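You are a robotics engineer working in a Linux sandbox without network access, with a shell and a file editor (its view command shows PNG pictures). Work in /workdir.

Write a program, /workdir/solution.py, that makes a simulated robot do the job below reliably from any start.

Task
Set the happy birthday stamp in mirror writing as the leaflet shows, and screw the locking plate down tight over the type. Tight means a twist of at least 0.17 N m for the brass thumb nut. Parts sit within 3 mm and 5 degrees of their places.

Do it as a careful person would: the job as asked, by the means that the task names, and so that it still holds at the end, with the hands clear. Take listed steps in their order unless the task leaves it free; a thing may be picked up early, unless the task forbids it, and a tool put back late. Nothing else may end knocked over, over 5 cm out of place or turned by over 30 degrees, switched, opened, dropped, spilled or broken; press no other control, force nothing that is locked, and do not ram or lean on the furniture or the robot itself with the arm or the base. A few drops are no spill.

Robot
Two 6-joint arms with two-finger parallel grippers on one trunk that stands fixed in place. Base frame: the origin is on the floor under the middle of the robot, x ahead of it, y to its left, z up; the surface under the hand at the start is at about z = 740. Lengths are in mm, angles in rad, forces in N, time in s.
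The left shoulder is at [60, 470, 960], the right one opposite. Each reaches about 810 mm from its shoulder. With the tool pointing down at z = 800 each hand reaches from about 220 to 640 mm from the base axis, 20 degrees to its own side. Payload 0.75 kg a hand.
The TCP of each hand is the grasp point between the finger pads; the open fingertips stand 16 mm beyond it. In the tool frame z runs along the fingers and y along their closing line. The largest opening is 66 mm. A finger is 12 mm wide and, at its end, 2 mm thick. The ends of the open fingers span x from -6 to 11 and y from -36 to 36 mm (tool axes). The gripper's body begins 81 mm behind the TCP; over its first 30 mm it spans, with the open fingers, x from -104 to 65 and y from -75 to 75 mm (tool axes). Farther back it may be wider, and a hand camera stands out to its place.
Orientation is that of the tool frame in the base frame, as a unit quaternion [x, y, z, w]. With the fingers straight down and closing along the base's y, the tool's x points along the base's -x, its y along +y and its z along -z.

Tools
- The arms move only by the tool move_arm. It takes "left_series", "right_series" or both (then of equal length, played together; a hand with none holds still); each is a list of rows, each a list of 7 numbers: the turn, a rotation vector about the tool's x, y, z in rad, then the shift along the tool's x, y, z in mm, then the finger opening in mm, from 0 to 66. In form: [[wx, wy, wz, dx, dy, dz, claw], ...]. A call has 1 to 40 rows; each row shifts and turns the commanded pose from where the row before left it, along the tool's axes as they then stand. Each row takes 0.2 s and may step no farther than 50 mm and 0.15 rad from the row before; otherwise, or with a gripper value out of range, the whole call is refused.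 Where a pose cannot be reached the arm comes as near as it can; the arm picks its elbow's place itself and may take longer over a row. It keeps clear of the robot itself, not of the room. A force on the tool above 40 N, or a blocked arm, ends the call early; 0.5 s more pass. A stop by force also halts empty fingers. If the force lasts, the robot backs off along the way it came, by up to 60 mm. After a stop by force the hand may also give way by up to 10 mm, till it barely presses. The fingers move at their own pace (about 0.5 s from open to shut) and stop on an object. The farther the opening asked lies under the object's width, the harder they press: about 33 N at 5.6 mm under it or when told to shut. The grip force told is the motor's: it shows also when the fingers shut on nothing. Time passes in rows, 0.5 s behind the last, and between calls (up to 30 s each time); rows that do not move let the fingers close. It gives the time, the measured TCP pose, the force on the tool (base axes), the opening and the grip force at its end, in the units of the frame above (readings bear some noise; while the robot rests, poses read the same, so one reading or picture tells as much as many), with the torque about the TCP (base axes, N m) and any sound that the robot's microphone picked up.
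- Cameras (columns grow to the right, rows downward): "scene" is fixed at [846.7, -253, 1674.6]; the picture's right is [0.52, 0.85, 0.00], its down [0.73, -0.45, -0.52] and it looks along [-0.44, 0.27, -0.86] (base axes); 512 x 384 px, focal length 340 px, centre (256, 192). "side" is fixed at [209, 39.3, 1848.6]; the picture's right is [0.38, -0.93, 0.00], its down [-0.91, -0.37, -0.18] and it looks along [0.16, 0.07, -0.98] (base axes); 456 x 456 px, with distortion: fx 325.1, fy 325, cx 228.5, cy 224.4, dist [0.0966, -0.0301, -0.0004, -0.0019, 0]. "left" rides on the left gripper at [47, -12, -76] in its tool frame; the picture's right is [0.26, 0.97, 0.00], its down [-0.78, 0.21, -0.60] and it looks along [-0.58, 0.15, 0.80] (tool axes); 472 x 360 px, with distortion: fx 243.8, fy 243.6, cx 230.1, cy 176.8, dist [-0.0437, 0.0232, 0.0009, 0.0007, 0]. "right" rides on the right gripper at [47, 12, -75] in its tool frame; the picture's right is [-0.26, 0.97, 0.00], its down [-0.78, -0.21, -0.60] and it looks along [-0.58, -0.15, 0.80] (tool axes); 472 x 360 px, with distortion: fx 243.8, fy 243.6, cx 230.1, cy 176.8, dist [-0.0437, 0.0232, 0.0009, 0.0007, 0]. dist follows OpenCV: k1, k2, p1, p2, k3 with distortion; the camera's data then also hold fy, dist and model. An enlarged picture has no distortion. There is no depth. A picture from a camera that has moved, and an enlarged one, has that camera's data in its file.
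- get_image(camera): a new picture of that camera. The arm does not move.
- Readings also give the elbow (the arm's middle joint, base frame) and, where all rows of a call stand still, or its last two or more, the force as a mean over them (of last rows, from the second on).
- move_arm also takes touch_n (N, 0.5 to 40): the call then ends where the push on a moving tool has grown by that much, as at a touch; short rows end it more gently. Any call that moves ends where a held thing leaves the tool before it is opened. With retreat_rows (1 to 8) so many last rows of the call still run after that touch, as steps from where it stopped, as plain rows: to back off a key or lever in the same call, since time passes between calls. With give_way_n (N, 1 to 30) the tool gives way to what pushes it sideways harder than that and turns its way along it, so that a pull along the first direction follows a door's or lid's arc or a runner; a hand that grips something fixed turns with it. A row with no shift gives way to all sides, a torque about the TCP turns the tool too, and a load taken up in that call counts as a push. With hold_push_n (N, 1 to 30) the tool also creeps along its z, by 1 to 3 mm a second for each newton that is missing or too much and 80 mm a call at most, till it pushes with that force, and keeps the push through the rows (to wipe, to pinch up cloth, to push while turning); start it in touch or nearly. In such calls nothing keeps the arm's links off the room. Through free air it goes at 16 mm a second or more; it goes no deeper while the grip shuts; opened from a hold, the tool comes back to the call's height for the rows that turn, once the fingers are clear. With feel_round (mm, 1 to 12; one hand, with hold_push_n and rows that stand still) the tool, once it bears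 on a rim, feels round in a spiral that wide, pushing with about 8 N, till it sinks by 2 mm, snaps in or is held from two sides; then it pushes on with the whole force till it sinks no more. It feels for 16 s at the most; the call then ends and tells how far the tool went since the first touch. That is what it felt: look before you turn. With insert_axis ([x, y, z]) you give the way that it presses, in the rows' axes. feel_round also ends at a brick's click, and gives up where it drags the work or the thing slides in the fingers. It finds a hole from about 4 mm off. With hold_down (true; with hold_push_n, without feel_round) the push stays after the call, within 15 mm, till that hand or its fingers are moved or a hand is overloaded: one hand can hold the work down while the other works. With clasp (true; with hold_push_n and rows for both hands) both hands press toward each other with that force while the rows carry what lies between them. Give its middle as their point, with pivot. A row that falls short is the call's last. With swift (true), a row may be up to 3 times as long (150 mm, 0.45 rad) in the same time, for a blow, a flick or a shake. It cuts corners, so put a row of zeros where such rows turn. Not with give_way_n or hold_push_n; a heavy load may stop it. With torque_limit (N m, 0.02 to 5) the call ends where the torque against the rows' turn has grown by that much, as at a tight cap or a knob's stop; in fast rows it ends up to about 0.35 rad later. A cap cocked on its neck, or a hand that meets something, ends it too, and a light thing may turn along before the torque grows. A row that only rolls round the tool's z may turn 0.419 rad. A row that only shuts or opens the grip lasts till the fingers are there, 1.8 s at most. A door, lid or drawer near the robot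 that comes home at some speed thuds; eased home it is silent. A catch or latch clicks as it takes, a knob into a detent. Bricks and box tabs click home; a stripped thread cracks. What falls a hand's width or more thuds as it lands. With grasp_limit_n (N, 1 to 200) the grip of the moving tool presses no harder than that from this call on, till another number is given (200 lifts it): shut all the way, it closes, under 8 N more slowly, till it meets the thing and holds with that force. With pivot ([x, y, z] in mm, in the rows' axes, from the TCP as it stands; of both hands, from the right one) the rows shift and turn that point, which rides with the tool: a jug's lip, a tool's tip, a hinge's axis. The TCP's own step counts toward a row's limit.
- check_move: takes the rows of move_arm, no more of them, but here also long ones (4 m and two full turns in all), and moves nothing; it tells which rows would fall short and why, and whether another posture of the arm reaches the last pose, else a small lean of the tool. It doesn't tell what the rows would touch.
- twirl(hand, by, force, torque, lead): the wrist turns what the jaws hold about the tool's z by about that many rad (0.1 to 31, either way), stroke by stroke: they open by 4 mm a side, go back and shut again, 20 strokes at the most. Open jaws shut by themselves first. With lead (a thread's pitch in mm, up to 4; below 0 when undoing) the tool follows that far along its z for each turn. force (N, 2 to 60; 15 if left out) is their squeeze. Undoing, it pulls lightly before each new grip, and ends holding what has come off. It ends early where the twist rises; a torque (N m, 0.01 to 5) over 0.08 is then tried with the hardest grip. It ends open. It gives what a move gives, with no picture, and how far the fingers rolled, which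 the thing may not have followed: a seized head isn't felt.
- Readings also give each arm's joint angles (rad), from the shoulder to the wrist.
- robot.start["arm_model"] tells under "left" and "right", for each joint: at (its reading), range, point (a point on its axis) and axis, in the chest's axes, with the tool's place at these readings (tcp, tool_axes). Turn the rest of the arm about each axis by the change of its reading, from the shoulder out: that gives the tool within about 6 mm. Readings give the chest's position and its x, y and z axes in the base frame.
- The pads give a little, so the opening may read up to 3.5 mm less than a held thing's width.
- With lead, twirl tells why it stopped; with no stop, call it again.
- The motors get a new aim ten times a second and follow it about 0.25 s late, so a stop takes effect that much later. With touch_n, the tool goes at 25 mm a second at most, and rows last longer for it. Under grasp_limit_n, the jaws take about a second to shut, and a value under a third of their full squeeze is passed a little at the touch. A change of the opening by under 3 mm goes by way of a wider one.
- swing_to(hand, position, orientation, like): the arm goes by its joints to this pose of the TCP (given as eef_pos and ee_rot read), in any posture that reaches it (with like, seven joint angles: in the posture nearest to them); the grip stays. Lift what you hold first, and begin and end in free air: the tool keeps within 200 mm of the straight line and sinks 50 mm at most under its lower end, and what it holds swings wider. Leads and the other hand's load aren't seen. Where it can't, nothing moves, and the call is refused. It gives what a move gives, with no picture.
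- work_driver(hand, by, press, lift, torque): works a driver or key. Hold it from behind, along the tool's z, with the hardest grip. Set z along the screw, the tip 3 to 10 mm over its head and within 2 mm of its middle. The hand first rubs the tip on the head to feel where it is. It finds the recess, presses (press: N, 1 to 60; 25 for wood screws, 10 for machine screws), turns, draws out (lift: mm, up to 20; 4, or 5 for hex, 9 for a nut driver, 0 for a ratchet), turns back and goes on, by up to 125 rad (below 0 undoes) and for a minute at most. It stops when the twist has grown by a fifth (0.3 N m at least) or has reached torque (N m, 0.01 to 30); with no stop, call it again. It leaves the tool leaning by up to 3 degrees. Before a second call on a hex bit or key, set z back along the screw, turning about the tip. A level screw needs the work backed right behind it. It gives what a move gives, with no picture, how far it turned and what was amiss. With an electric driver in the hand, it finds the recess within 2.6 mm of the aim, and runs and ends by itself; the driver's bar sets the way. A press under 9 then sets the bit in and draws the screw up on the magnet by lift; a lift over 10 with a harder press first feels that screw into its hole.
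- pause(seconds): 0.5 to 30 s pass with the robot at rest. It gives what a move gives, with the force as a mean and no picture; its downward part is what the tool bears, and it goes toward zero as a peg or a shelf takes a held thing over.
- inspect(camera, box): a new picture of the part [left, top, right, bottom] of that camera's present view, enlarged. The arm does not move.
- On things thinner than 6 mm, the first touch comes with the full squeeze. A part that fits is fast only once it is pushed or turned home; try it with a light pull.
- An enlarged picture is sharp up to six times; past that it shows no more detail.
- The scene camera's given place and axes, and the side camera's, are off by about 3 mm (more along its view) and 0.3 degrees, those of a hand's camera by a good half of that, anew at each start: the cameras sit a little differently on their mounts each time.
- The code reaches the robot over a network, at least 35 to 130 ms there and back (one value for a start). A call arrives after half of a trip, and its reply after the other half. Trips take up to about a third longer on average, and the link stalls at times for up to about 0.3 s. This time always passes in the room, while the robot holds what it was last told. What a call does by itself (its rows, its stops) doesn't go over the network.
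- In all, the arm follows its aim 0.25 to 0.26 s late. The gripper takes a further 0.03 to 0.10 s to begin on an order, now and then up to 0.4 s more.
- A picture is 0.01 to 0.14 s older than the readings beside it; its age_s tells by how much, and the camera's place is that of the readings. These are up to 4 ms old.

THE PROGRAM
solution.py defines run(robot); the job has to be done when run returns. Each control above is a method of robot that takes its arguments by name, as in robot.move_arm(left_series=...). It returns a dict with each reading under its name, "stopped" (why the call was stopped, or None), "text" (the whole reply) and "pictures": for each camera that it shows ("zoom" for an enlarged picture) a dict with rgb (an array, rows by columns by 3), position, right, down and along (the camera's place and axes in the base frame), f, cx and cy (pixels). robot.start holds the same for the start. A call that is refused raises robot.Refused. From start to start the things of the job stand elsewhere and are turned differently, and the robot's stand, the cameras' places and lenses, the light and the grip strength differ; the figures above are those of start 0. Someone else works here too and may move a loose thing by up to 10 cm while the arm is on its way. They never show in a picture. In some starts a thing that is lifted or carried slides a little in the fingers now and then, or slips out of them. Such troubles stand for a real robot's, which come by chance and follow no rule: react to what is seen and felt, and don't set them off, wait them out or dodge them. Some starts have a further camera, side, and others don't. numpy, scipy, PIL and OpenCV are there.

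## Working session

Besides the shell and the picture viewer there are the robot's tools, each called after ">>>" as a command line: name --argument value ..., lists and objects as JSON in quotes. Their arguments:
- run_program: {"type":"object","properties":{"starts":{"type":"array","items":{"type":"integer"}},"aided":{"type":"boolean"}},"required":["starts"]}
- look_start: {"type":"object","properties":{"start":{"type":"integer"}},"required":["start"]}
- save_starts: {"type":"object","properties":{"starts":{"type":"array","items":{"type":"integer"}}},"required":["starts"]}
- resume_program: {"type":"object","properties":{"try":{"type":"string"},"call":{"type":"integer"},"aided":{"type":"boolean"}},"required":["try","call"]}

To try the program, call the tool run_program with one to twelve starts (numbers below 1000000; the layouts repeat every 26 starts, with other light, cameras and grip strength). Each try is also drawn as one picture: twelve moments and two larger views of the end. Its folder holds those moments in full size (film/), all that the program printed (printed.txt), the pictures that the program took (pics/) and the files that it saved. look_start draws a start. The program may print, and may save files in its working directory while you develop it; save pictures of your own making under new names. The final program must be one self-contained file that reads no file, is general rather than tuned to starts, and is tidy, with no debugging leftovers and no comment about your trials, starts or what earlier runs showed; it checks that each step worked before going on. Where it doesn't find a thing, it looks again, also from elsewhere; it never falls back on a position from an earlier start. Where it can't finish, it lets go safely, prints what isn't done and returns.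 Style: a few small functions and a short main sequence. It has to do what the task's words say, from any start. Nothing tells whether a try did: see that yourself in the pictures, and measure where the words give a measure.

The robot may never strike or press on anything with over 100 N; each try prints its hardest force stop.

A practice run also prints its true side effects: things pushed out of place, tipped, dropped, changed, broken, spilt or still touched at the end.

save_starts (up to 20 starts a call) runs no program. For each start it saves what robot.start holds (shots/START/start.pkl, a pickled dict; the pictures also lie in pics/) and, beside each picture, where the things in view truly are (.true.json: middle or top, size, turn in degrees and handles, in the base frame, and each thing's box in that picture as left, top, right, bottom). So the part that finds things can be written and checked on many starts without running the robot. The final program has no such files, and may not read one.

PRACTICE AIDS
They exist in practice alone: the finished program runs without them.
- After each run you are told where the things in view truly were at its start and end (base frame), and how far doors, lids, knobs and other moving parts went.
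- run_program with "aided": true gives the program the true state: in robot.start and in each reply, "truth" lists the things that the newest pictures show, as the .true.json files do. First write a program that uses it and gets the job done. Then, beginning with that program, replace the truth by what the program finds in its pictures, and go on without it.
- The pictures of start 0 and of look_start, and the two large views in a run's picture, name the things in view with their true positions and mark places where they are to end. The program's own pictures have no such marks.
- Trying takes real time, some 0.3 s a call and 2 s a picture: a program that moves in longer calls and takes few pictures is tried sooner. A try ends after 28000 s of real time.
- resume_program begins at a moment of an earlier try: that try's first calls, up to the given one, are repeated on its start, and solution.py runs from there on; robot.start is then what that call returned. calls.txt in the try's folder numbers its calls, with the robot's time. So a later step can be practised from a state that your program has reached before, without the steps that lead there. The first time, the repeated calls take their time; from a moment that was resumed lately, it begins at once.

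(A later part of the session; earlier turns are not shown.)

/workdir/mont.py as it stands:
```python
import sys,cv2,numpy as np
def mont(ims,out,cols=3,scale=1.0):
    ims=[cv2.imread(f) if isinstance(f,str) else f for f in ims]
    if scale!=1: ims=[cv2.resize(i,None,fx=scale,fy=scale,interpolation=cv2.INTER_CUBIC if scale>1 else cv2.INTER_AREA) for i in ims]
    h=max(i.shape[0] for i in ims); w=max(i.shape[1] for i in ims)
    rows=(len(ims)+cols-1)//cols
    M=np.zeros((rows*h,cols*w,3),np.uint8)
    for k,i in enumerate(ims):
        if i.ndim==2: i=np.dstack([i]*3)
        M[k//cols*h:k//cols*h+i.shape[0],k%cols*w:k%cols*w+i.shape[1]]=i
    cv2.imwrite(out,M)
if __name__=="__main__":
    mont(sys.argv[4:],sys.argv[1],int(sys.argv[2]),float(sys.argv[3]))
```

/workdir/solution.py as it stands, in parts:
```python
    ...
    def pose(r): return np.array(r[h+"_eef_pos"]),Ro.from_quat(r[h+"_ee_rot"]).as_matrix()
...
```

```bash
cd /workdir; mkdir -p lib; cat > lib/kin.py <<'E'
import numpy as np, time, pickle
from scipy.spatial.transform import Rotation as Ro
np.set_printoptions(precision=2,suppress=True,linewidth=200)
DOWN=np.diag([-1.,1,-1])
def rot(v): return Ro.from_rotvec(v).as_matrix()
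def logr(R): return Ro.from_matrix(R).as_rotvec()
def T(R=np.eye(3),p=(0,0,0)):
    M=np.eye(4); M[:3,:3]=R; M[:3,3]=p; return M
def inv(M): return T(M[:3,:3].T,-M[:3,:3].T@M[:3,3])
def Rx(a): return rot([a,0,0])
def Ry(a): return rot([0,a,0])
def Rz(a): return rot([0,0,a])
J=[0,1,3,4,5,6]
class Arm:
    def __init__(s,robot,h,start=None):
        st=start or robot.start
        s.robot=robot; s.h=h
        m=st["arm_model"][h]
        s.at=np.array(m["at"])[J]; s.pt=np.array(m["point"])[J]+[0,0,960]; s.ax=np.array(m["axis"])[J]; s.ax/=np.linalg.norm(s.ax,axis=1)[:,None]
        s.T0=T(Ro.from_matrix(np.array(m["tool_axes"]).T).as_matrix(),np.array(m["tcp"])+[0,0,960])
        s.read(st); s.cmd=s.pose.copy(); s.grip=66; s.log=[]
    def read(s,r):
        s.r=r; s.pose=T(Ro.from_quat(r[s.h+"_ee_rot"]).as_matrix(),r[s.h+"_eef_pos"]); s.q=np.array(r[s.h+"_joint angles"])[J]
    def fk(s,q,jac=False):
        M=np.eye(4); A=[];P=[]
        for a,p,d in zip(s.ax,s.pt,q-s.at):
            A.append(M[:3,:3]@a); P.append(M[:3,:3]@p+M[:3,3])
            R=rot(a*d); M=M@T(R,p-R@p)
        M=M@s.T0
        if jac: return M,np.vstack([np.cross(A,M[:3,3]-np.array(P)).T,np.array(A).T])
        return M
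    def ik(s,G,q):
        q=q.copy()
        for i in range(30):
            M,Jm=s.fk(q,True)
            e=np.r_[G[:3,3]-M[:3,3],logr(G[:3,:3]@M[:3,:3].T)]
            d=np.linalg.solve(Jm,e); q+=d*min(1,.3/(abs(d).max()+1e-12))
            if abs(d).max()<1e-7: break
        return q
    def rows(s,poses,grip=None,step=40,turn=.14):
        if grip is not None: s.grip=grip
        rows=[]
        for G in poses:
            C=s.cmd; w=logr(C[:3,:3].T@G[:3,:3]); d=G[:3,3]-C[:3,3]
            n=max(1,int(np.ceil(max(np.linalg.norm(w)/turn,np.linalg.norm(d)/step))))
            for k in range(n):
                rows.append([*(w/n),*((C[:3,:3]@rot(w*k/n)).T@d/n),s.grip])
            s.cmd=G.copy()
        return [[float(x) for x in r] for r in rows]
    def go(s,poses,grip=None,step=40,turn=.14,**k):
        rows=s.rows(poses,grip,step,turn)
        for i in range(0,len(rows),40):
            r=s.robot.move_arm(**{s.h+"_series":rows[i:i+40]},**k)
        s.read(r); s.log.append((s.cmd.copy(),{a:b for a,b in r.items() if a.startswith(s.h) or a in("t","stopped")}))
        if r["stopped"]: print("STOP",r["stopped"])
        return r
    def swing(s,G):
        r=s.robot.swing_to(hand=s.h,position=G[:3,3].tolist(),orientation=Ro.from_matrix(G[:3,:3]).as_quat().tolist())
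        s.read(r); s.cmd=G.copy(); s.log.append((s.cmd.copy(),{a:b for a,b in r.items() if a.startswith(s.h) or a in("t","stopped")}))
        return r
def tool(p,yaw=0,tilt=0): return T(Rz(np.radians(yaw))@DOWN@Ry(np.radians(tilt)),p)
E
cat > main.py <<'E'
def run(robot):
    R=Arm(robot,"right"); L=Arm(robot,"left")
    G=tool([420,-90,880],-90,0)
    R.go([G]); R.go([G])
    print(R.pose[:3,3],R.q)
    R.swing(G); print(R.pose[:3,3],R.q)
    q0=R.ik(G,R.q); print(q0)
    for j in range(6):
        q=q0.copy()
        for d in [.03]+[.001]*6+[-.003]*8+[-.001]*6+[-.02]:
            q[j]+=d; R.go([R.fk(q)])
        R.go([R.fk(q0)])
    pickle.dump(R.log,open("log.pkl","wb"))
E
cat lib/kin.py main.py > solution.py
```

```text
(no output)
```

>>> run_program --starts '[0,5,26]'

```text
start 0: the program ran to its end; ended at 115 s after 141 calls; force stops 0; side effects: none; picture: runs/006_start0/film.png
truly, at the start (base frame, mm): greeting stamp holder middle [410.0, -15.0, 768.0], turned -90.0 degrees; leaf type middle [345.0, 86.0, 766.0], turned -137.0 degrees; flower type middle [418.0, 324.0, 766.0], turned 56.0 degrees; letter h type middle [508.0, 321.0, 766.0], turned 2.0 degrees; letter a type middle [450.0, 377.0, 757.0], turned 92.0 degrees; letter p type middle [286.0, -76.0, 766.0], turned 42.0 degrees; letter p type middle [339.0, -137.0, 766.0], turned 25.0 degrees; letter y type middle [323.0, -293.0, 766.0], turned -84.0 degrees; flower type middle [400.0, 162.0, 766.0], turned 42.0 degrees; leaf type middle [628.0, 224.0, 755.0], turned -82.0 degrees; letter b type middle [504.0, -262.0, 766.0], turned 144.0 degrees; letter i type middle [481.0, -119.0, 766.0], turned -117.0 degrees; letter r type middle [250.0, 247.0, 757.0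], turned 103.0 degrees; letter t type middle [497.0, 137.0, 766.0], turned 172.0 degrees; letter h type middle [281.0, -127.0, 766.0], turned 63.0 degrees; letter d type middle [284.0, 67.0, 766.0], turned 171.0 degrees
truly, at the end (base frame, mm): greeting stamp holder middle [410.0, -15.0, 768.0], turned -90.0 degrees; leaf type middle [345.0, 86.0, 766.0], turned -137.0 degrees; flower type middle [418.0, 324.0, 766.0], turned 56.0 degrees; letter h type middle [508.0, 321.0, 766.0], turned 2.0 degrees; letter a type middle [450.0, 377.0, 757.0], turned 92.0 degrees; letter p type middle [286.0, -76.0, 766.0], turned 42.0 degrees; letter p type middle [339.0, -137.0, 766.0], turned 25.0 degrees; letter y type middle [323.0, -293.0, 766.0], turned -84.0 degrees; flower type middle [400.0, 162.0, 766.0], turned 42.0 degrees; leaf type middle [628.0, 224.0, 755.0], turned -82.0 degrees; letter b type middle [504.0, -262.0, 766.0], turned 144.0 degrees; letter i type middle [481.0, -119.0, 766.0], turned -117.0 degrees; letter r type middle [250.0, 247.0, 757.0], turned 103.0 degrees; letter t type middle [497.0, 137.0, 766.0], turned 172.0 degrees; letter h type middle [281.0, -127.0, 766.0], turned 63.0 degrees; letter d type middle [284.0, 67.0, 766.0], turned 171.0 degrees
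[417.2 -87.9 884. ] [0.82 0.67 1.16 0.01 1.32 2.38]
[416.4 -89.  874.8] [0.82 0.68 1.16 0.01 1.31 2.38]
[0.81 0.67 1.16 0.   1.31 2.38]

start 5: the program ran to its end; ended at 118 s after 141 calls; force stops 0; side effects: none; picture: runs/006_start5/film.png
truly, at the start (base frame, mm): greeting stamp holder middle [410.0, -15.0, 768.0], turned -90.0 degrees; leaf type middle [484.0, -43.0, 766.0], turned 109.0 degrees; flower type middle [472.0, 88.0, 766.0], turned 35.0 degrees; letter h type middle [507.0, 328.0, 756.0], turned 90.0 degrees; letter a type middle [591.0, 156.0, 766.0], turned -140.0 degrees; letter p type middle [486.0, -98.0, 766.0], turned 36.0 degrees; letter p type middle [331.0, 213.0, 766.0], turned -25.0 degrees; letter y type middle [293.0, -117.0, 766.0], turned 88.0 degrees; flower type middle [333.0, -140.0, 766.0], turned -64.0 degrees; leaf type middle [255.0, 237.0, 749.0], turned 105.0 degrees; letter b type middle [583.0, -186.0, 766.0], turned 90.0 degrees; letter i type middle [273.0, -402.0, 757.0], turned 160.0 degrees; letter r type middle [405.0, 375.0, 757.0], turned -175.0 degrees; letter t type middle [469.0, -341.0, 766.0], turned 115.0 degrees; letter h type middle [545.0, -282.0, 766.0], turned 48.0 degrees; letter d type middle [384.0, 353.0, 747.0], turned -71.0 degrees
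truly, at the end (base frame, mm): greeting stamp holder middle [410.0, -15.0, 768.0], turned -90.0 degrees; leaf type middle [484.0, -43.0, 766.0], turned 109.0 degrees; flower type middle [472.0, 88.0, 766.0], turned 35.0 degrees; letter h type middle [507.0, 328.0, 756.0], turned 90.0 degrees; letter a type middle [591.0, 156.0, 766.0], turned -140.0 degrees; letter p type middle [486.0, -98.0, 766.0], turned 36.0 degrees; letter p type middle [331.0, 213.0, 766.0], turned -25.0 degrees; letter y type middle [293.0, -117.0, 766.0], turned 88.0 degrees; flower type middle [333.0, -140.0, 766.0], turned -64.0 degrees; leaf type middle [255.0, 237.0, 749.0], turned 105.0 degrees; letter b type middle [583.0, -186.0, 766.0], turned 90.0 degrees; letter i type middle [273.0, -402.0, 757.0], turned 160.0 degrees; letter r type middle [405.0, 375.0, 757.0], turned -175.0 degrees; letter t type middle [469.0, -341.0, 766.0], turned 115.0 degrees; letter h type middle [545.0, -282.0, 766.0], turned 48.0 degrees; letter d type middle [384.0, 353.0, 747.0], turned -71.0 degrees
[417.4 -89.6 881.1] [0.81 0.67 1.16 0.   1.32 2.37]
[417.9 -89.3 875.2] [0.81 0.68 1.16 0.   1.31 2.37]
[0.81 0.67 1.16 0.   1.31 2.38]

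start 26: the program ran to its end; ended at 120 s after 141 calls; force stops 0; side effects: none; picture: runs/006_start26/film.png
truly, at the start (base frame, mm): greeting stamp holder middle [410.0, -15.0, 768.0], turned -90.0 degrees; leaf type middle [345.0, 86.0, 766.0], turned -137.0 degrees; flower type middle [418.0, 324.0, 766.0], turned 56.0 degrees; letter h type middle [508.0, 321.0, 766.0], turned 2.0 degrees; letter a type middle [450.0, 377.0, 757.0], turned 92.0 degrees; letter p type middle [286.0, -76.0, 766.0], turned 42.0 degrees; letter p type middle [339.0, -137.0, 766.0], turned 25.0 degrees; letter y type middle [323.0, -293.0, 766.0], turned -84.0 degrees; flower type middle [400.0, 162.0, 766.0], turned 42.0 degrees; leaf type middle [628.0, 224.0, 755.0], turned -82.0 degrees; letter b type middle [504.0, -262.0, 766.0], turned 144.0 degrees; letter i type middle [481.0, -119.0, 766.0], turned -117.0 degrees; letter r type middle [250.0, 247.0, 757.0], turned 103.0 degrees; letter t type middle [497.0, 137.0, 766.0], turned 172.0 degrees; letter h type middle [281.0, -127.0, 766.0], turned 63.0 degrees; letter d type middle [284.0, 67.0, 766.0], turned 171.0 degrees
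truly, at the end (base frame, mm): greeting stamp holder middle [410.0, -15.0, 768.0], turned -90.0 degrees; leaf type middle [345.0, 86.0, 766.0], turned -137.0 degrees; flower type middle [418.0, 324.0, 766.0], turned 56.0 degrees; letter h type middle [508.0, 321.0, 766.0], turned 2.0 degrees; letter a type middle [450.0, 377.0, 757.0], turned 92.0 degrees; letter p type middle [286.0, -76.0, 766.0], turned 42.0 degrees; letter p type middle [339.0, -137.0, 766.0], turned 25.0 degrees; letter y type middle [323.0, -293.0, 766.0], turned -84.0 degrees; flower type middle [400.0, 162.0, 766.0], turned 42.0 degrees; leaf type middle [628.0, 224.0, 755.0], turned -82.0 degrees; letter b type middle [504.0, -262.0, 766.0], turned 144.0 degrees; letter i type middle [481.0, -119.0, 766.0], turned -117.0 degrees; letter r type middle [250.0, 247.0, 757.0], turned 103.0 degrees; letter t type middle [497.0, 137.0, 766.0], turned 172.0 degrees; letter h type middle [281.0, -127.0, 766.0], turned 63.0 degrees; letter d type middle [284.0, 67.0, 766.0], turned 171.0 degrees
[416.3 -88.4 881.6] [0.82 0.67 1.16 0.01 1.32 2.38]
[417.6 -88.9 875. ] [0.82 0.68 1.16 0.   1.31 2.38]
[0.81 0.67 1.16 0.   1.31 2.38]
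```

```bash
cd /workdir; ls -d runs/*
```

```text
runs/002_start1
runs/003_start0
runs/005_start0
runs/006_start0
runs/006_start26
runs/006_start5
```

```bash
cd /workdir; cat > an2.py <<'E'
import sys; sys.path.insert(0,'lib')
from kin import *
np.set_printoptions(precision=1,suppress=True,linewidth=250)
for s in (0,26):
    st=pickle.load(open(f'shots/{s}/start.pkl','rb')); A=Arm(None,'right',st)
    log=pickle.load(open(f'runs/006_start{s}/log.pkl','rb'))
    Q=[];C=[];Qp=[]
    for cmd,r in log:
        A.read(r); Q.append(A.q); C.append(A.ik(cmd,A.q)); Qp.append(A.ik(A.pose,A.q))
    Q,C,Qp=map(np.array,(Q,C,Qp))
    print('ik(pose)-q',(Qp-Q).mean(0)*1e3,(Qp-Q).std(0)*1e3)
    for j in range(6):
        sl=slice(3+23*j,3+23*(j+1))
        if j==0 and s==0: print('cmd',(C[sl,j]-C[2,j])*1e3)
        print(j,(Q[sl,j]-C[2,j])*1e3)
        if j<3:print(' ',(Qp[sl,j]-C[2,j])*1e3)
E
python3 an2.py
```

```text
ik(pose)-q [-0.2 -0.4  0.5  0.2  0.  -0. ] [0.6 0.9 1.3 1.1 1.4 1.1]
cmd [ 30.  31.  32.  33.  34.  35.  36.  33.  30.  27.  24.  21.  18.  15.  12.  11.  10.   9.   8.   7.   6. -14.  -0.]
0 [28.8 30.8 30.8 30.8 30.8 30.8 30.8 30.8 30.8 30.8 28.8 25.8 21.8 20.8 20.8 20.8 18.8 16.8 14.8 13.8 13.8 -9.2 -7.2]
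  [29.6 30.4 30.6 30.8 31.  31.1 31.2 31.4 30.9 30.9 28.9 25.9 22.3 21.2 19.9 19.7 17.7 16.3 14.6 13.6 12.5 -9.7 -7.8]
1 [39.1 41.1 41.1 41.1 41.1 43.1 43.1 43.1 43.1 43.1 43.1 43.1 43.1 43.1 43.1 41.1 41.1 41.1 41.1 41.1 41.1 22.1 22.1]
  [39.5 41.1 41.2 41.9 41.8 41.4 42.1 41.7 41.3 42.6 41.3 42.4 42.6 40.8 41.4 41.3 41.9 41.5 40.8 41.1 41.5 23.4 21.4]
2 [34.1 34.1 36.1 36.1 41.1 41.1 43.1 41.1 41.1 37.1 36.1 30.1 30.1 22.1 20.1 20.1 18.1 15.1 15.1 15.1 15.1  1.1  1.1]
  [34.9 35.1 35.5 36.1 41.9 43.1 40.  41.3 43.7 37.6 33.1 33.8 32.1 22.  20.1 22.9 18.9 16.1 15.7 16.5 16.4  0.3  4.2]
3 [ 29.5  29.5  29.5  29.5  29.5  29.5  32.5  32.5  30.5  29.5  27.5  25.5  22.5  22.5   9.5   9.5   9.5   8.5   8.5   8.5   8.5 -12.5  -7.5]
4 [23.9 28.9 28.9 28.9 28.9 28.9 28.9 31.9 31.9 31.9 28.9 28.9 24.9 24.9 21.9 21.9 19.9 12.9 10.9 10.9 10.9 -9.1  2.9]
5 [25. 27. 27. 32. 34. 34. 34. 34. 34. 34. 34. 32. 32. 18. 18. 18. 18. 18. 11. 11. 11. -5. -3.]
ik(pose)-q [-0.1 -0.3 -0.5  0.2  0.5 -0.2] [0.7 0.9 1.4 1.  1.5 1.1]
0 [ 25.6  27.6  27.6  27.6  30.6  32.6  32.6  32.6  32.6  32.6  32.6  30.6  25.6  20.6  20.6  18.6  16.6  14.6  13.6  13.6  11.6 -11.4  -7.4]
  [ 24.5  27.3  27.5  27.1  29.3  31.4  30.6  31.2  31.5  31.6  31.2  30.5  25.1  19.8  19.3  18.2  17.   15.6  13.6  12.7  10.8 -10.   -7.2]
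1 [37. 37. 41. 41. 41. 43. 43. 44. 44. 44. 44. 44. 44. 44. 44. 44. 43. 43. 43. 43. 41. 23. 18.]
  [38.  38.4 39.8 42.7 42.9 42.9 43.5 45.7 44.3 43.2 44.1 44.4 44.5 43.3 44.9 44.7 43.  42.7 41.6 41.6 41.6 22.5 18.5]
2 [29.3 29.3 37.3 39.3 43.3 43.3 43.3 43.3 43.3 39.3 32.3 29.3 29.3 27.3 25.3 23.3 15.3 15.3 15.3 15.3 15.3  2.3  6.3]
  [28.9 29.2 39.6 40.7 44.5 42.7 42.4 44.3 40.8 38.8 31.5 31.6 27.  28.  24.7 24.  17.  15.3 13.9 13.4 13.   2.8  7.5]
3 [ 23.3  25.3  25.3  25.3  30.3  32.3  32.3  32.3  32.3  25.3  25.3  25.3  18.3  18.3   9.3   9.3   9.3   9.3   9.3   9.3   2.3 -10.7  -3.7]
4 [ 28.8  28.8  28.8  28.8  28.8  28.8  38.8  37.8  30.8  30.8  33.8  23.8  23.8  23.8  16.8  16.8  14.8  12.8  12.8   9.8   9.8 -11.2   0.8]
5 [27.7 29.7 29.7 29.7 29.7 29.7 29.7 29.7 29.7 29.7 29.7 26.7 26.7 26.7 22.7 22.7 20.7 20.7 17.7 17.7 13.7 -1.3 -1.3]
```

```bash
cd /workdir; cat >> lib/kin.py <<'E'
def campose(p): return T(np.array([p["right"],p["down"],p["along"]]).T,p["position"])
def zoom_at(robot,cam,p,P,z):
    C=campose(p); v=(np.array(P)-C[:3,3])@C[:3,:3]
    H,W=p["rgb"].shape[:2]
    u=np.array([p["cx"],p["cy"]])+p["f"]*v[:2]/v[2]; half=np.array([W,H])/z/2
    u=np.clip(u,half,np.array([W,H])-half)
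    return robot.inspect(camera=cam,box=[int(round(x)) for x in np.r_[u-half,u+half]])["pictures"]["zoom"]
E
cat > main.py <<'E'
def run(robot):
    R=Arm(robot,"right"); L=Arm(robot,"left")
    L.go([tool([250,400,1000])])
    def shots(A,G,pts,z):
        A.go([G,G]); 
        p=robot.get_image(camera=A.h)["pictures"][A.h]
        for P in pts: zoom_at(robot,A.h,p,P,z)
    shots(R,tool([400,-60,850],0,20),[[410,-60,765],[410,-110,765],[410,0,765]],3)
    shots(R,tool([400,-70,830],-90,-10),[[410,-80,765],[410,-120,765],[410,-40,765]],3)
    shots(R,tool([350,-137,820],25,0),[[339,-137,766]],3)
    shots(R,tool([350,-137,820],-65,0),[[339,-137,766]],3)
    shots(R,tool([350,-137,820],25,-25),[[339,-137,766]],3)
    shots(R,tool([480,-100,860],0,-15),[[530,-100,766],[530,-30,766]],3)
    shots(R,tool([480,-200,900],0,-15),[[680,-120,790],[680,-60,790],[720,-100,850]],5)
    pickle.dump(R.log,open("log.pkl","wb"))
E
cat lib/kin.py main.py > solution.py
```

```text
(no output)
```

>>> run_program --starts '[0]'

```text
start 0: the program ran to its end; ended at 22 s after 29 calls; force stops 0; side effects: none; picture: runs/007_start0/film.png
truly, at the start (base frame, mm): greeting stamp holder middle [410.0, -15.0, 768.0], turned -90.0 degrees; leaf type middle [345.0, 86.0, 766.0], turned -137.0 degrees; flower type middle [418.0, 324.0, 766.0], turned 56.0 degrees; letter h type middle [508.0, 321.0, 766.0], turned 2.0 degrees; letter a type middle [450.0, 377.0, 757.0], turned 92.0 degrees; letter p type middle [286.0, -76.0, 766.0], turned 42.0 degrees; letter p type middle [339.0, -137.0, 766.0], turned 25.0 degrees; letter y type middle [323.0, -293.0, 766.0], turned -84.0 degrees; flower type middle [400.0, 162.0, 766.0], turned 42.0 degrees; leaf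 type middle [628.0, 224.0, 755.0], turned -82.0 degrees; letter b type middle [504.0, -262.0, 766.0], turned 144.0 degrees; letter i type middle [481.0, -119.0, 766.0], turned -117.0 degrees; letter r type middle [250.0, 247.0, 757.0], turned 103.0 degrees; letter t type middle [497.0, 137.0, 766.0], turned 172.0 degrees; letter h type middle [281.0, -127.0, 766.0], turned 63.0 degrees; letter d type middle [284.0, 67.0, 766.0], turned 171.0 degrees
truly, at the end (base frame, mm): greeting stamp holder middle [410.0, -15.0, 768.0], turned -90.0 degrees; leaf type middle [345.0, 86.0, 766.0], turned -137.0 degrees; flower type middle [418.0, 324.0, 766.0], turned 56.0 degrees; letter h type middle [508.0, 321.0, 766.0], turned 2.0 degrees; letter a type middle [450.0, 377.0, 757.0], turned 92.0 degrees; letter p type middle [286.0, -76.0, 766.0], turned 42.0 degrees; letter p type middle [339.0, -137.0, 766.0], turned 25.0 degrees; letter y type middle [323.0, -293.0, 766.0], turned -84.0 degrees; flower type middle [400.0, 162.0, 766.0], turned 42.0 degrees; leaf type middle [628.0, 224.0, 755.0], turned -82.0 degrees; letter b type middle [504.0, -262.0, 766.0], turned 144.0 degrees; letter i type middle [481.0, -119.0, 766.0], turned -117.0 degrees; letter r type middle [250.0, 247.0, 757.0], turned 103.0 degrees; letter t type middle [497.0, 137.0, 766.0], turned 172.0 degrees; letter h type middle [281.0, -127.0, 766.0], turned 63.0 degrees; letter d type middle [284.0, 67.0, 766.0], turned 171.0 degrees
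```

```bash
cd /workdir; d=$(ls -d runs/* | tail -1); python3 mont.py v/a.png 4 1 $(ls $d/pics/*.png | tail -n +5)
```

```text
(no output)
```

View /workdir/v/a.png

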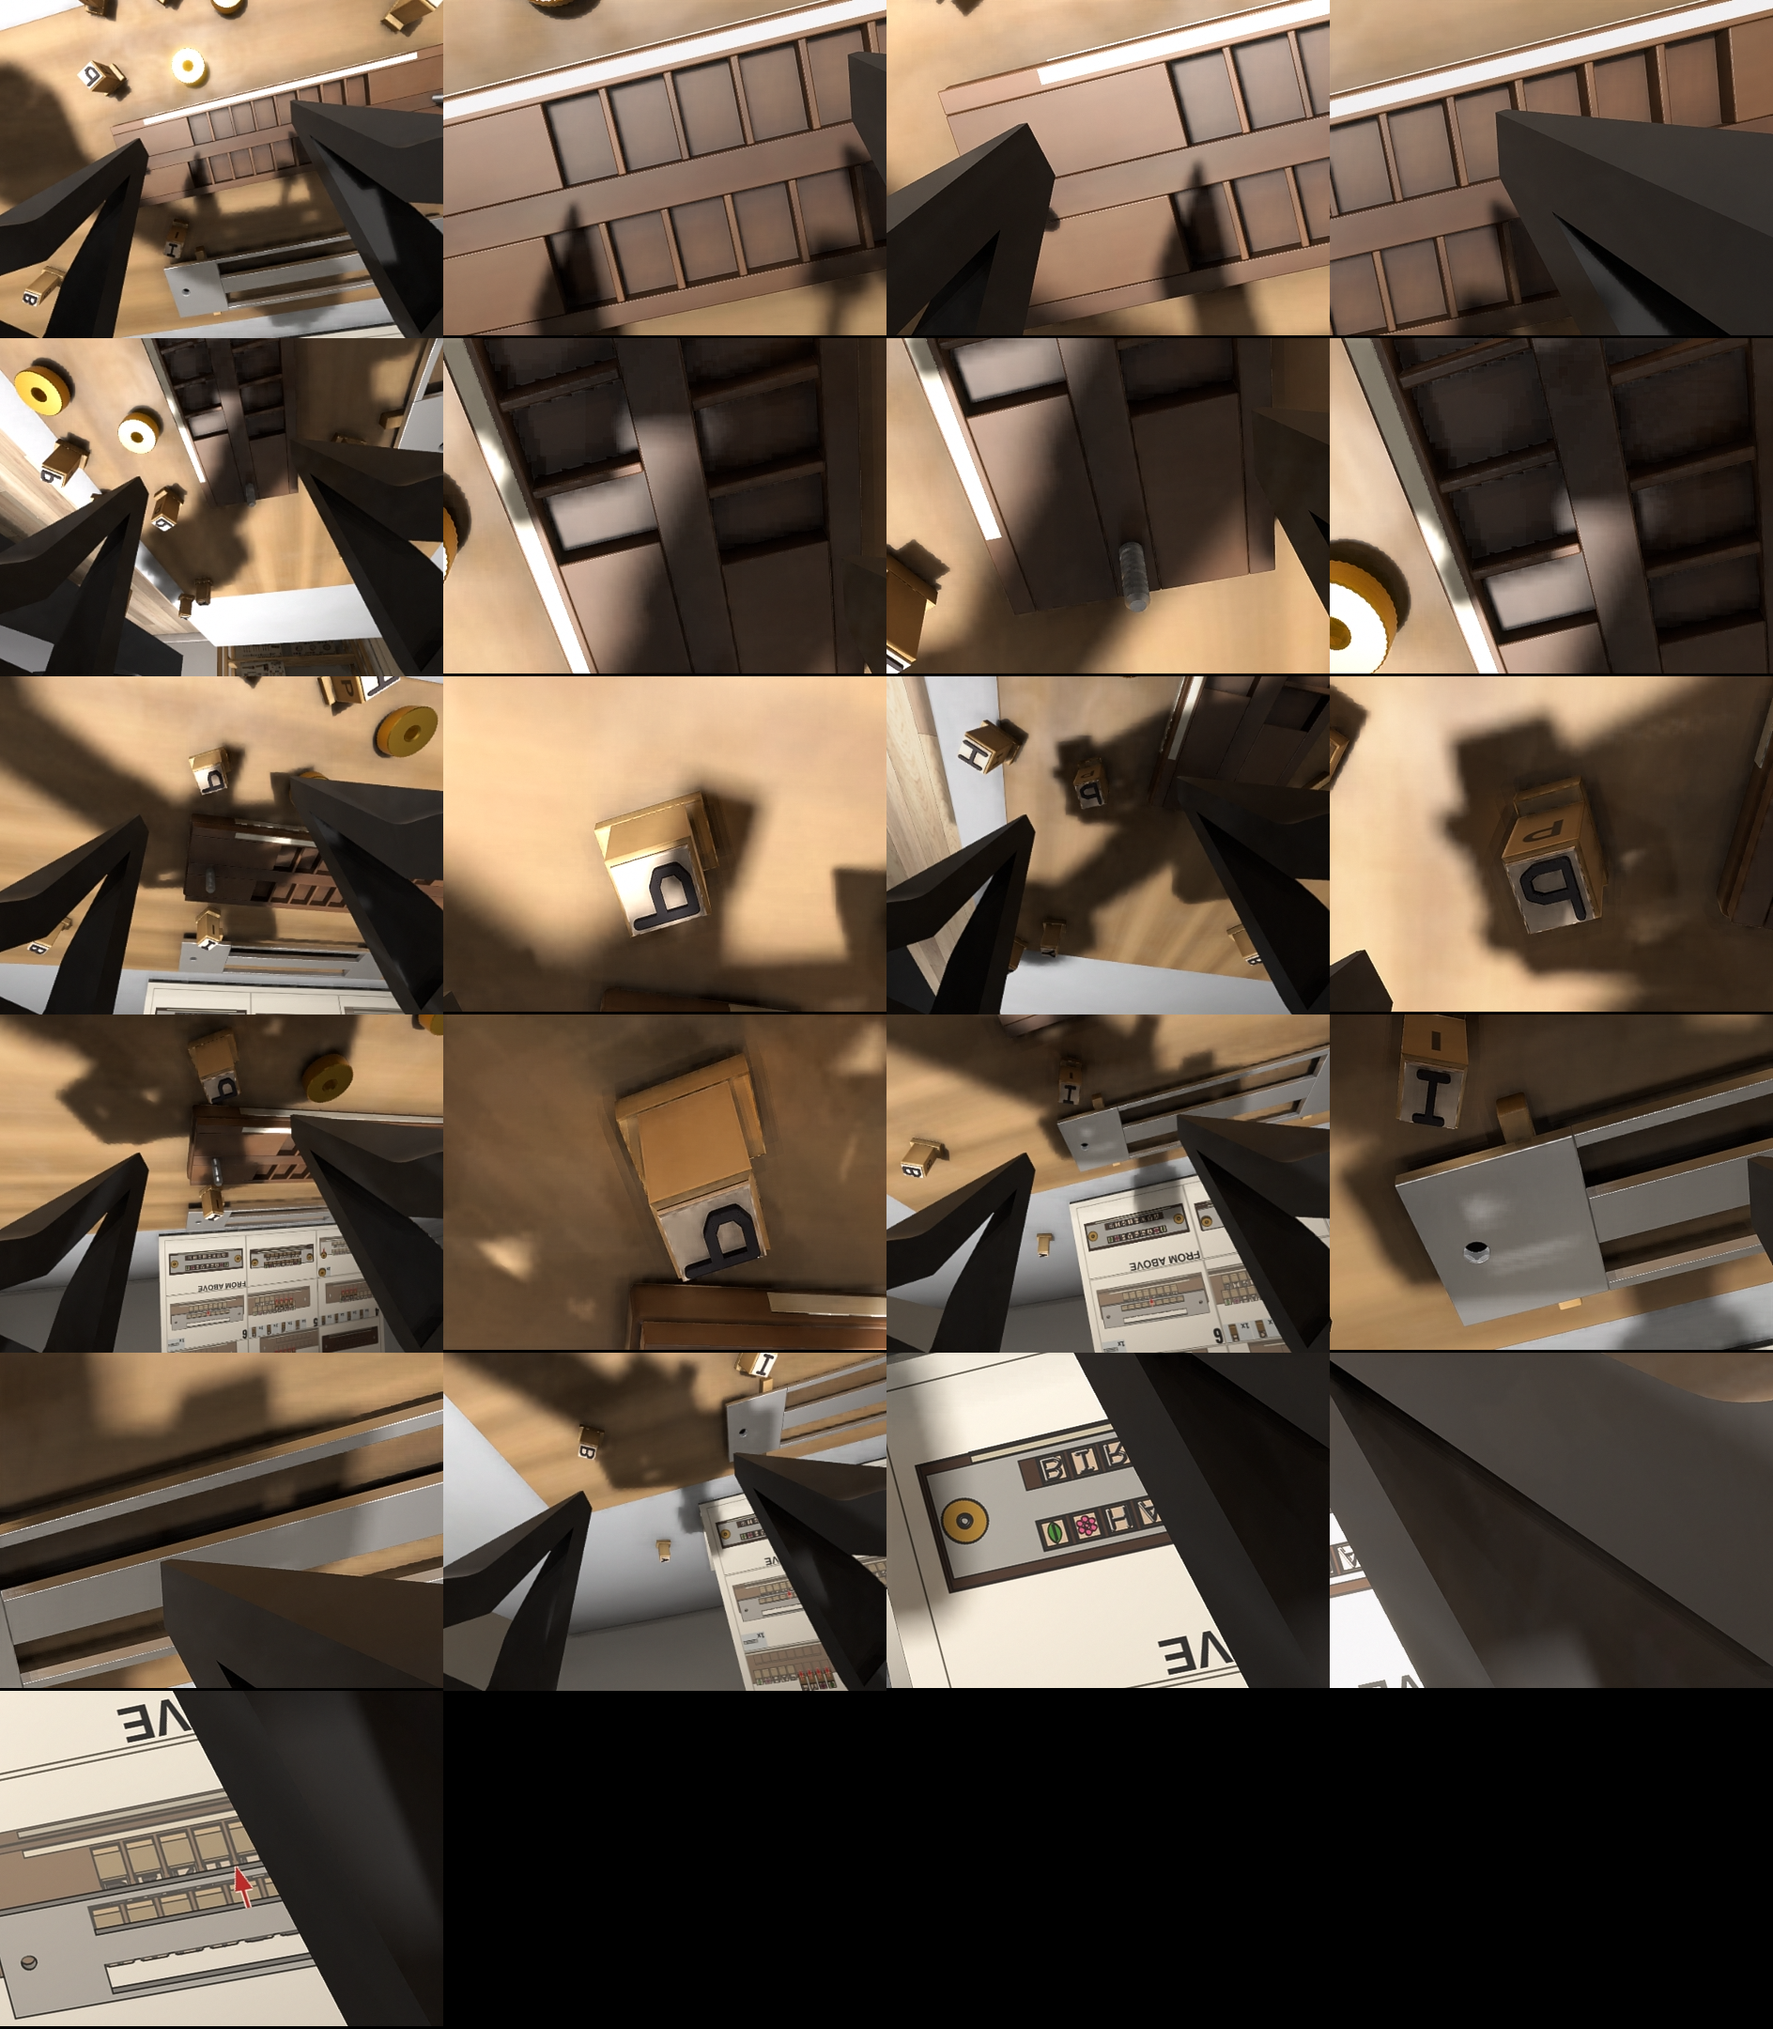

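```bash
cd /workdir; d=runs/007_start0; ls $d/pics/*.png | tail -n +5 | tr '\n' ' '; python3 - <<'E'
import cv2,glob,numpy as np
from mont import mont
f=sorted(glob.glob('runs/007_start0/pics/*.png'))[4:]
def g(i,gam=.6): return (255*(cv2.imread(f[i])/255.)**gam).astype(np.uint8)
mont([g(2,.9),g(6),g(11),g(13)],'v/a.png',2,2)
E
```

```text
runs/007_start0/pics/003_right.png runs/007_start0/pics/004_zoom.png runs/007_start0/pics/005_zoom.png runs/007_start0/pics/006_zoom.png runs/007_start0/pics/009_right.png runs/007_start0/pics/010_zoom.png runs/007_start0/pics/011_zoom.png runs/007_start0/pics/012_zoom.png runs/007_start0/pics/014_right.png runs/007_start0/pics/015_zoom.png runs/007_start0/pics/018_right.png runs/007_start0/pics/019_zoom.png runs/007_start0/pics/021_right.png runs/007_start0/pics/022_zoom.png runs/007_start0/pics/025_right.png runs/007_start0/pics/026_zoom.png runs/007_start0/pics/027_zoom.png runs/007_start0/pics/029_right.png runs/007_start0/pics/030_zoom.png runs/007_start0/pics/031_zoom.png runs/007_start0/pics/032_zoom.png 
```

View /workdir/v/a.png

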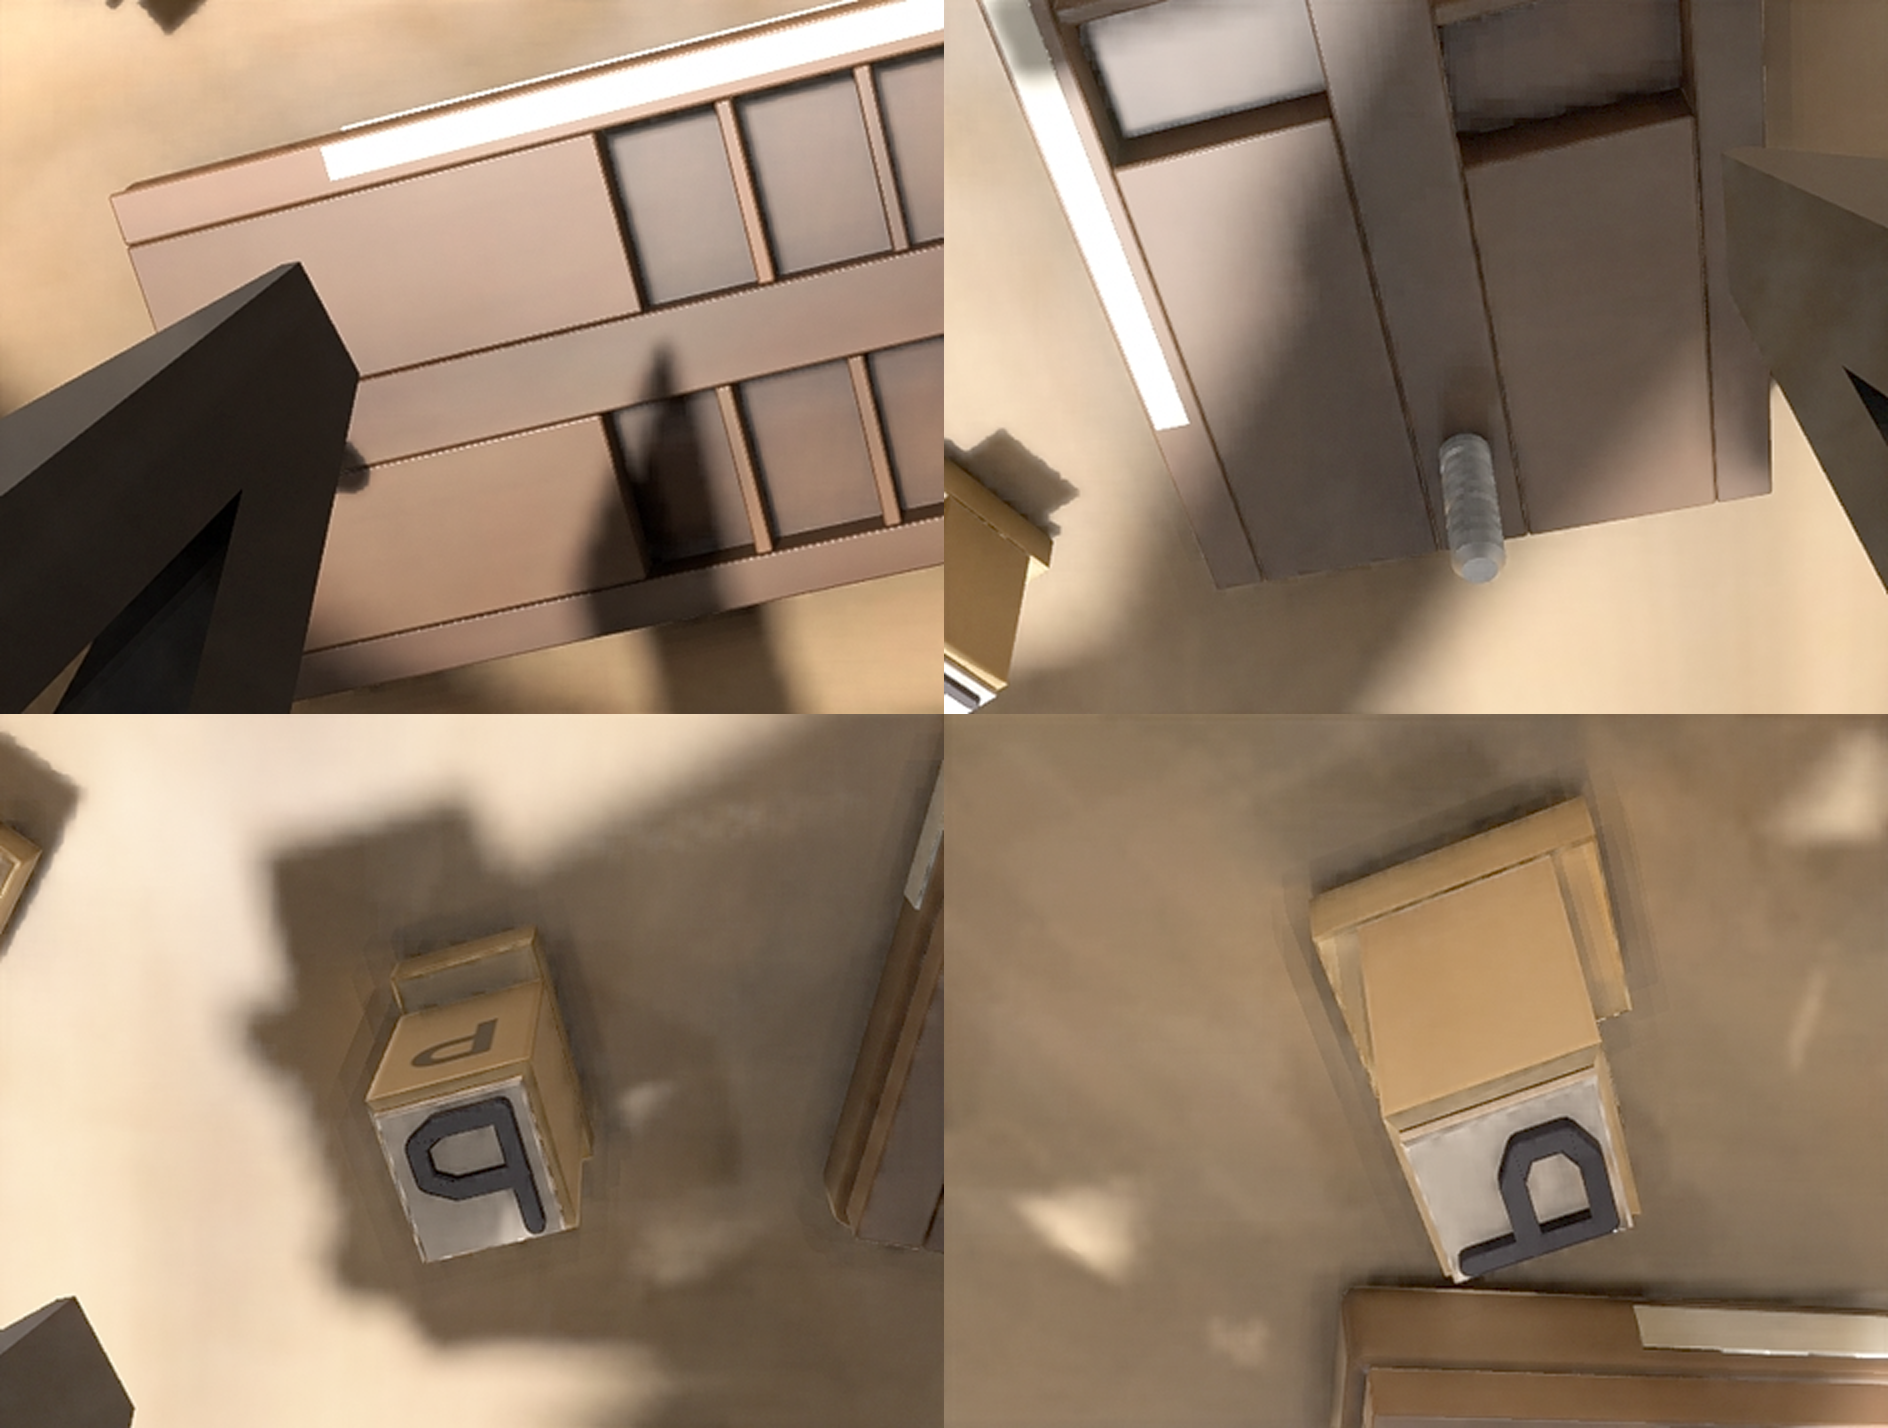

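```bash
cd /workdir; cat > dev.py <<'E'
import sys; sys.path.insert(0,'/workdir/lib')
import json,cv2,glob,pickle,numpy as np
from mont import mont
np.set_printoptions(precision=2,suppress=True,linewidth=200)
def load(f):
    f=f.replace('.png','').replace('.json','')
    p=json.load(open(f+'.json'))
    for k in ('position','right','down','along','dist'):
        if k in p: p[k]=np.array(p[k],float)
    p['rgb']=cv2.imread(f+'.png')[...,::-1].copy()
    return p
def cpose(p):
    M=np.eye(4); M[:3,:3]=np.array([p["right"],p["down"],p["along"]]).T; M[:3,3]=p["position"]; return M
def ortho(p,C,xr,yr,z,res,grid=10,gam=.7):
    """C: camera pose in the frame of xr,yr.  x to the right, y up"""
    X,Y=np.meshgrid(np.arange(xr[0],xr[1],res),np.arange(yr[1],yr[0],-res))
    V=(np.dstack([X,Y,X*0+z])-C[:3,3])@C[:3,:3]
    u=(p['cx']+p['f']*V[...,0]/V[...,2]).astype('f4'); v=(p['cy']+p['f']*V[...,1]/V[...,2]).astype('f4')
    im=cv2.remap(p['rgb'][...,::-1].copy(),u,v,cv2.INTER_CUBIC)
    im=(255*(im/255.)**gam).astype(np.uint8)
    if grid:
        for x in np.arange(np.ceil(xr[0]/grid)*grid,xr[1],grid):
            for y in np.arange(np.ceil(yr[0]/grid)*grid,yr[1],grid):
                cv2.circle(im,(int(round((x-xr[0])/res)),int(round((yr[1]-y)/res))),1,(0,255,0),-1)
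            cv2.putText(im,'%g'%x,(int((x-xr[0])/res)-8,12),0,.35,(0,255,255))
        for y in np.arange(np.ceil(yr[0]/grid)*grid,yr[1],grid): cv2.putText(im,'%g'%y,(0,int((yr[1]-y)/res)+3),0,.35,(0,255,255))
    return im
E
python3 - <<'E'
from dev import *
from kin import *
H=T(Rz(-np.pi/2),[410,-15,749])
p=load('runs/003_start0/pics/011_zoom'); C=inv(H)@cpose(p)
a=ortho(p,C,(-150,150),(-50,50),18,1/6)
b=ortho(p,C,(-150,150),(70,170),16,1/6)
mont([a,b],'v/a.png',1)
E
```

```text
(no output)
```

View /workdir/v/a.png

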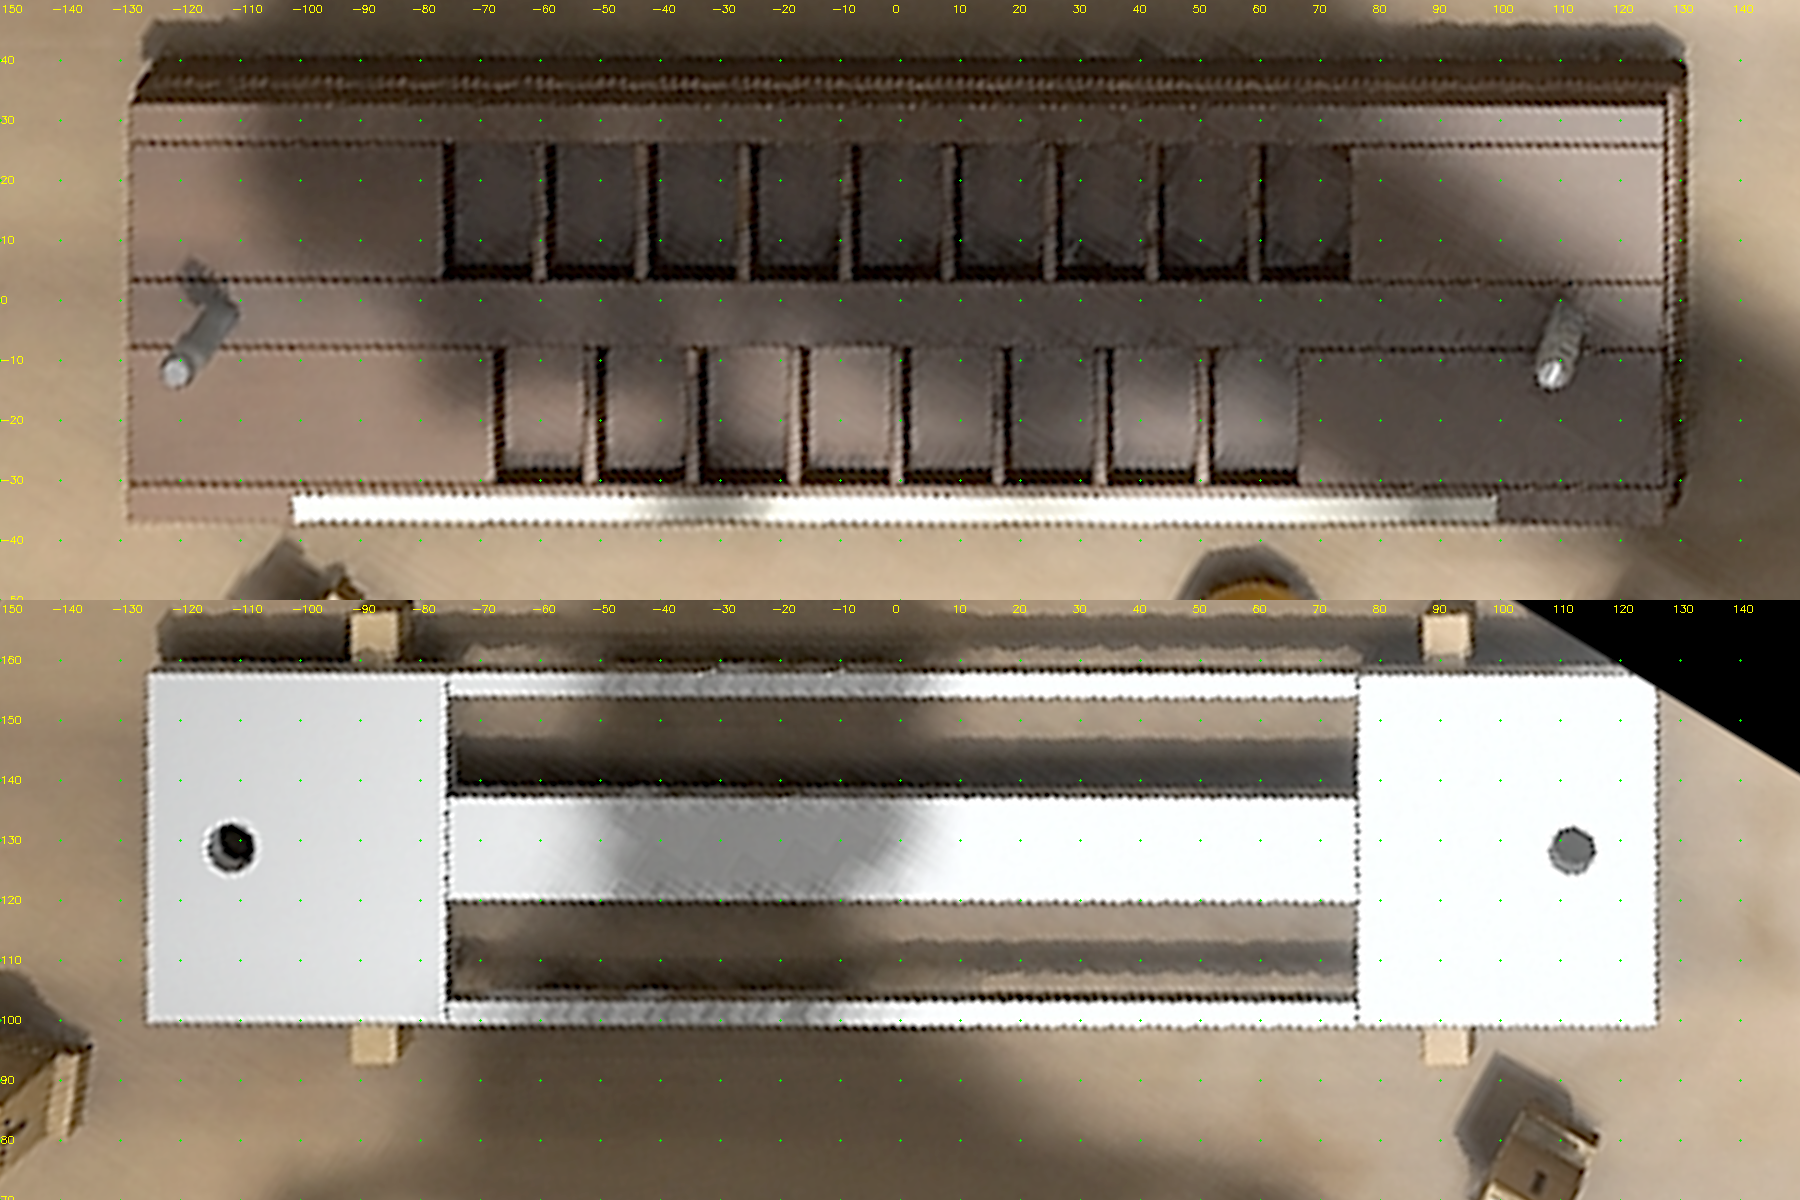

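```bash
cd /workdir; cat > main.py <<'E'
def run(robot):
    rng=np.random.default_rng(1)
    A={h:Arm(robot,h) for h in("right","left")}
    park={"left":tool([250,450,1000]),"right":tool([250,-450,1000])}
    out=[]
    H=np.array([410,-15,767.])
    for h,o in (("right","left"),("left","right")):
        a=A[h]; A[o].swing(park[o]); sg=1 if h=="left" else -1
        p0=robot.start["pictures"][h]; X=inv(T(Ro.from_quat(robot.start[h+"_ee_rot"]).as_matrix(),robot.start[h+"_eef_pos"]))@campose(p0)
        n=0
        while n<26:
            p=np.array([rng.uniform(290,540),sg*rng.uniform(-60,380),rng.uniform(850,980)])
            G=T(rot(np.r_[rng.normal(0,.3,2),0])@Rz(rng.uniform(-np.pi,np.pi))@DOWN,p)
            if G[2,2]>-.8: continue
            C=G@X; v=(H-C[:3,3])@C[:3,:3]; u=v[:2]/v[2]*244+[230,177]
            if v[2]<0 or not(120<u[0]<350 and 40<u[1]<125): continue
            sh=np.array([60,470*sg,960]); w=p-200*G[:3,2]
            if not 330<np.linalg.norm(w-sh)<590: continue
            try: a.swing(G)
            except robot.Refused as e: print("refused",str(e)[:80]); continue
            a.go([G]); n+=1
            z=float(np.clip(np.linalg.norm(v)/170,1,3.5))
            zp=zoom_at(robot,h,dict(p0,position=C[:3,3],right=C[:3,0],down=C[:3,1],along=C[:3,2]),H,z)
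            out.append((h,G,{k:v for k,v in a.r.items() if k.startswith(h)},zp))
        a.swing(park[h])
    pickle.dump(out,open("data.pkl","wb"))
E
cat lib/kin.py main.py > solution.py
```

```text
(no output)
```

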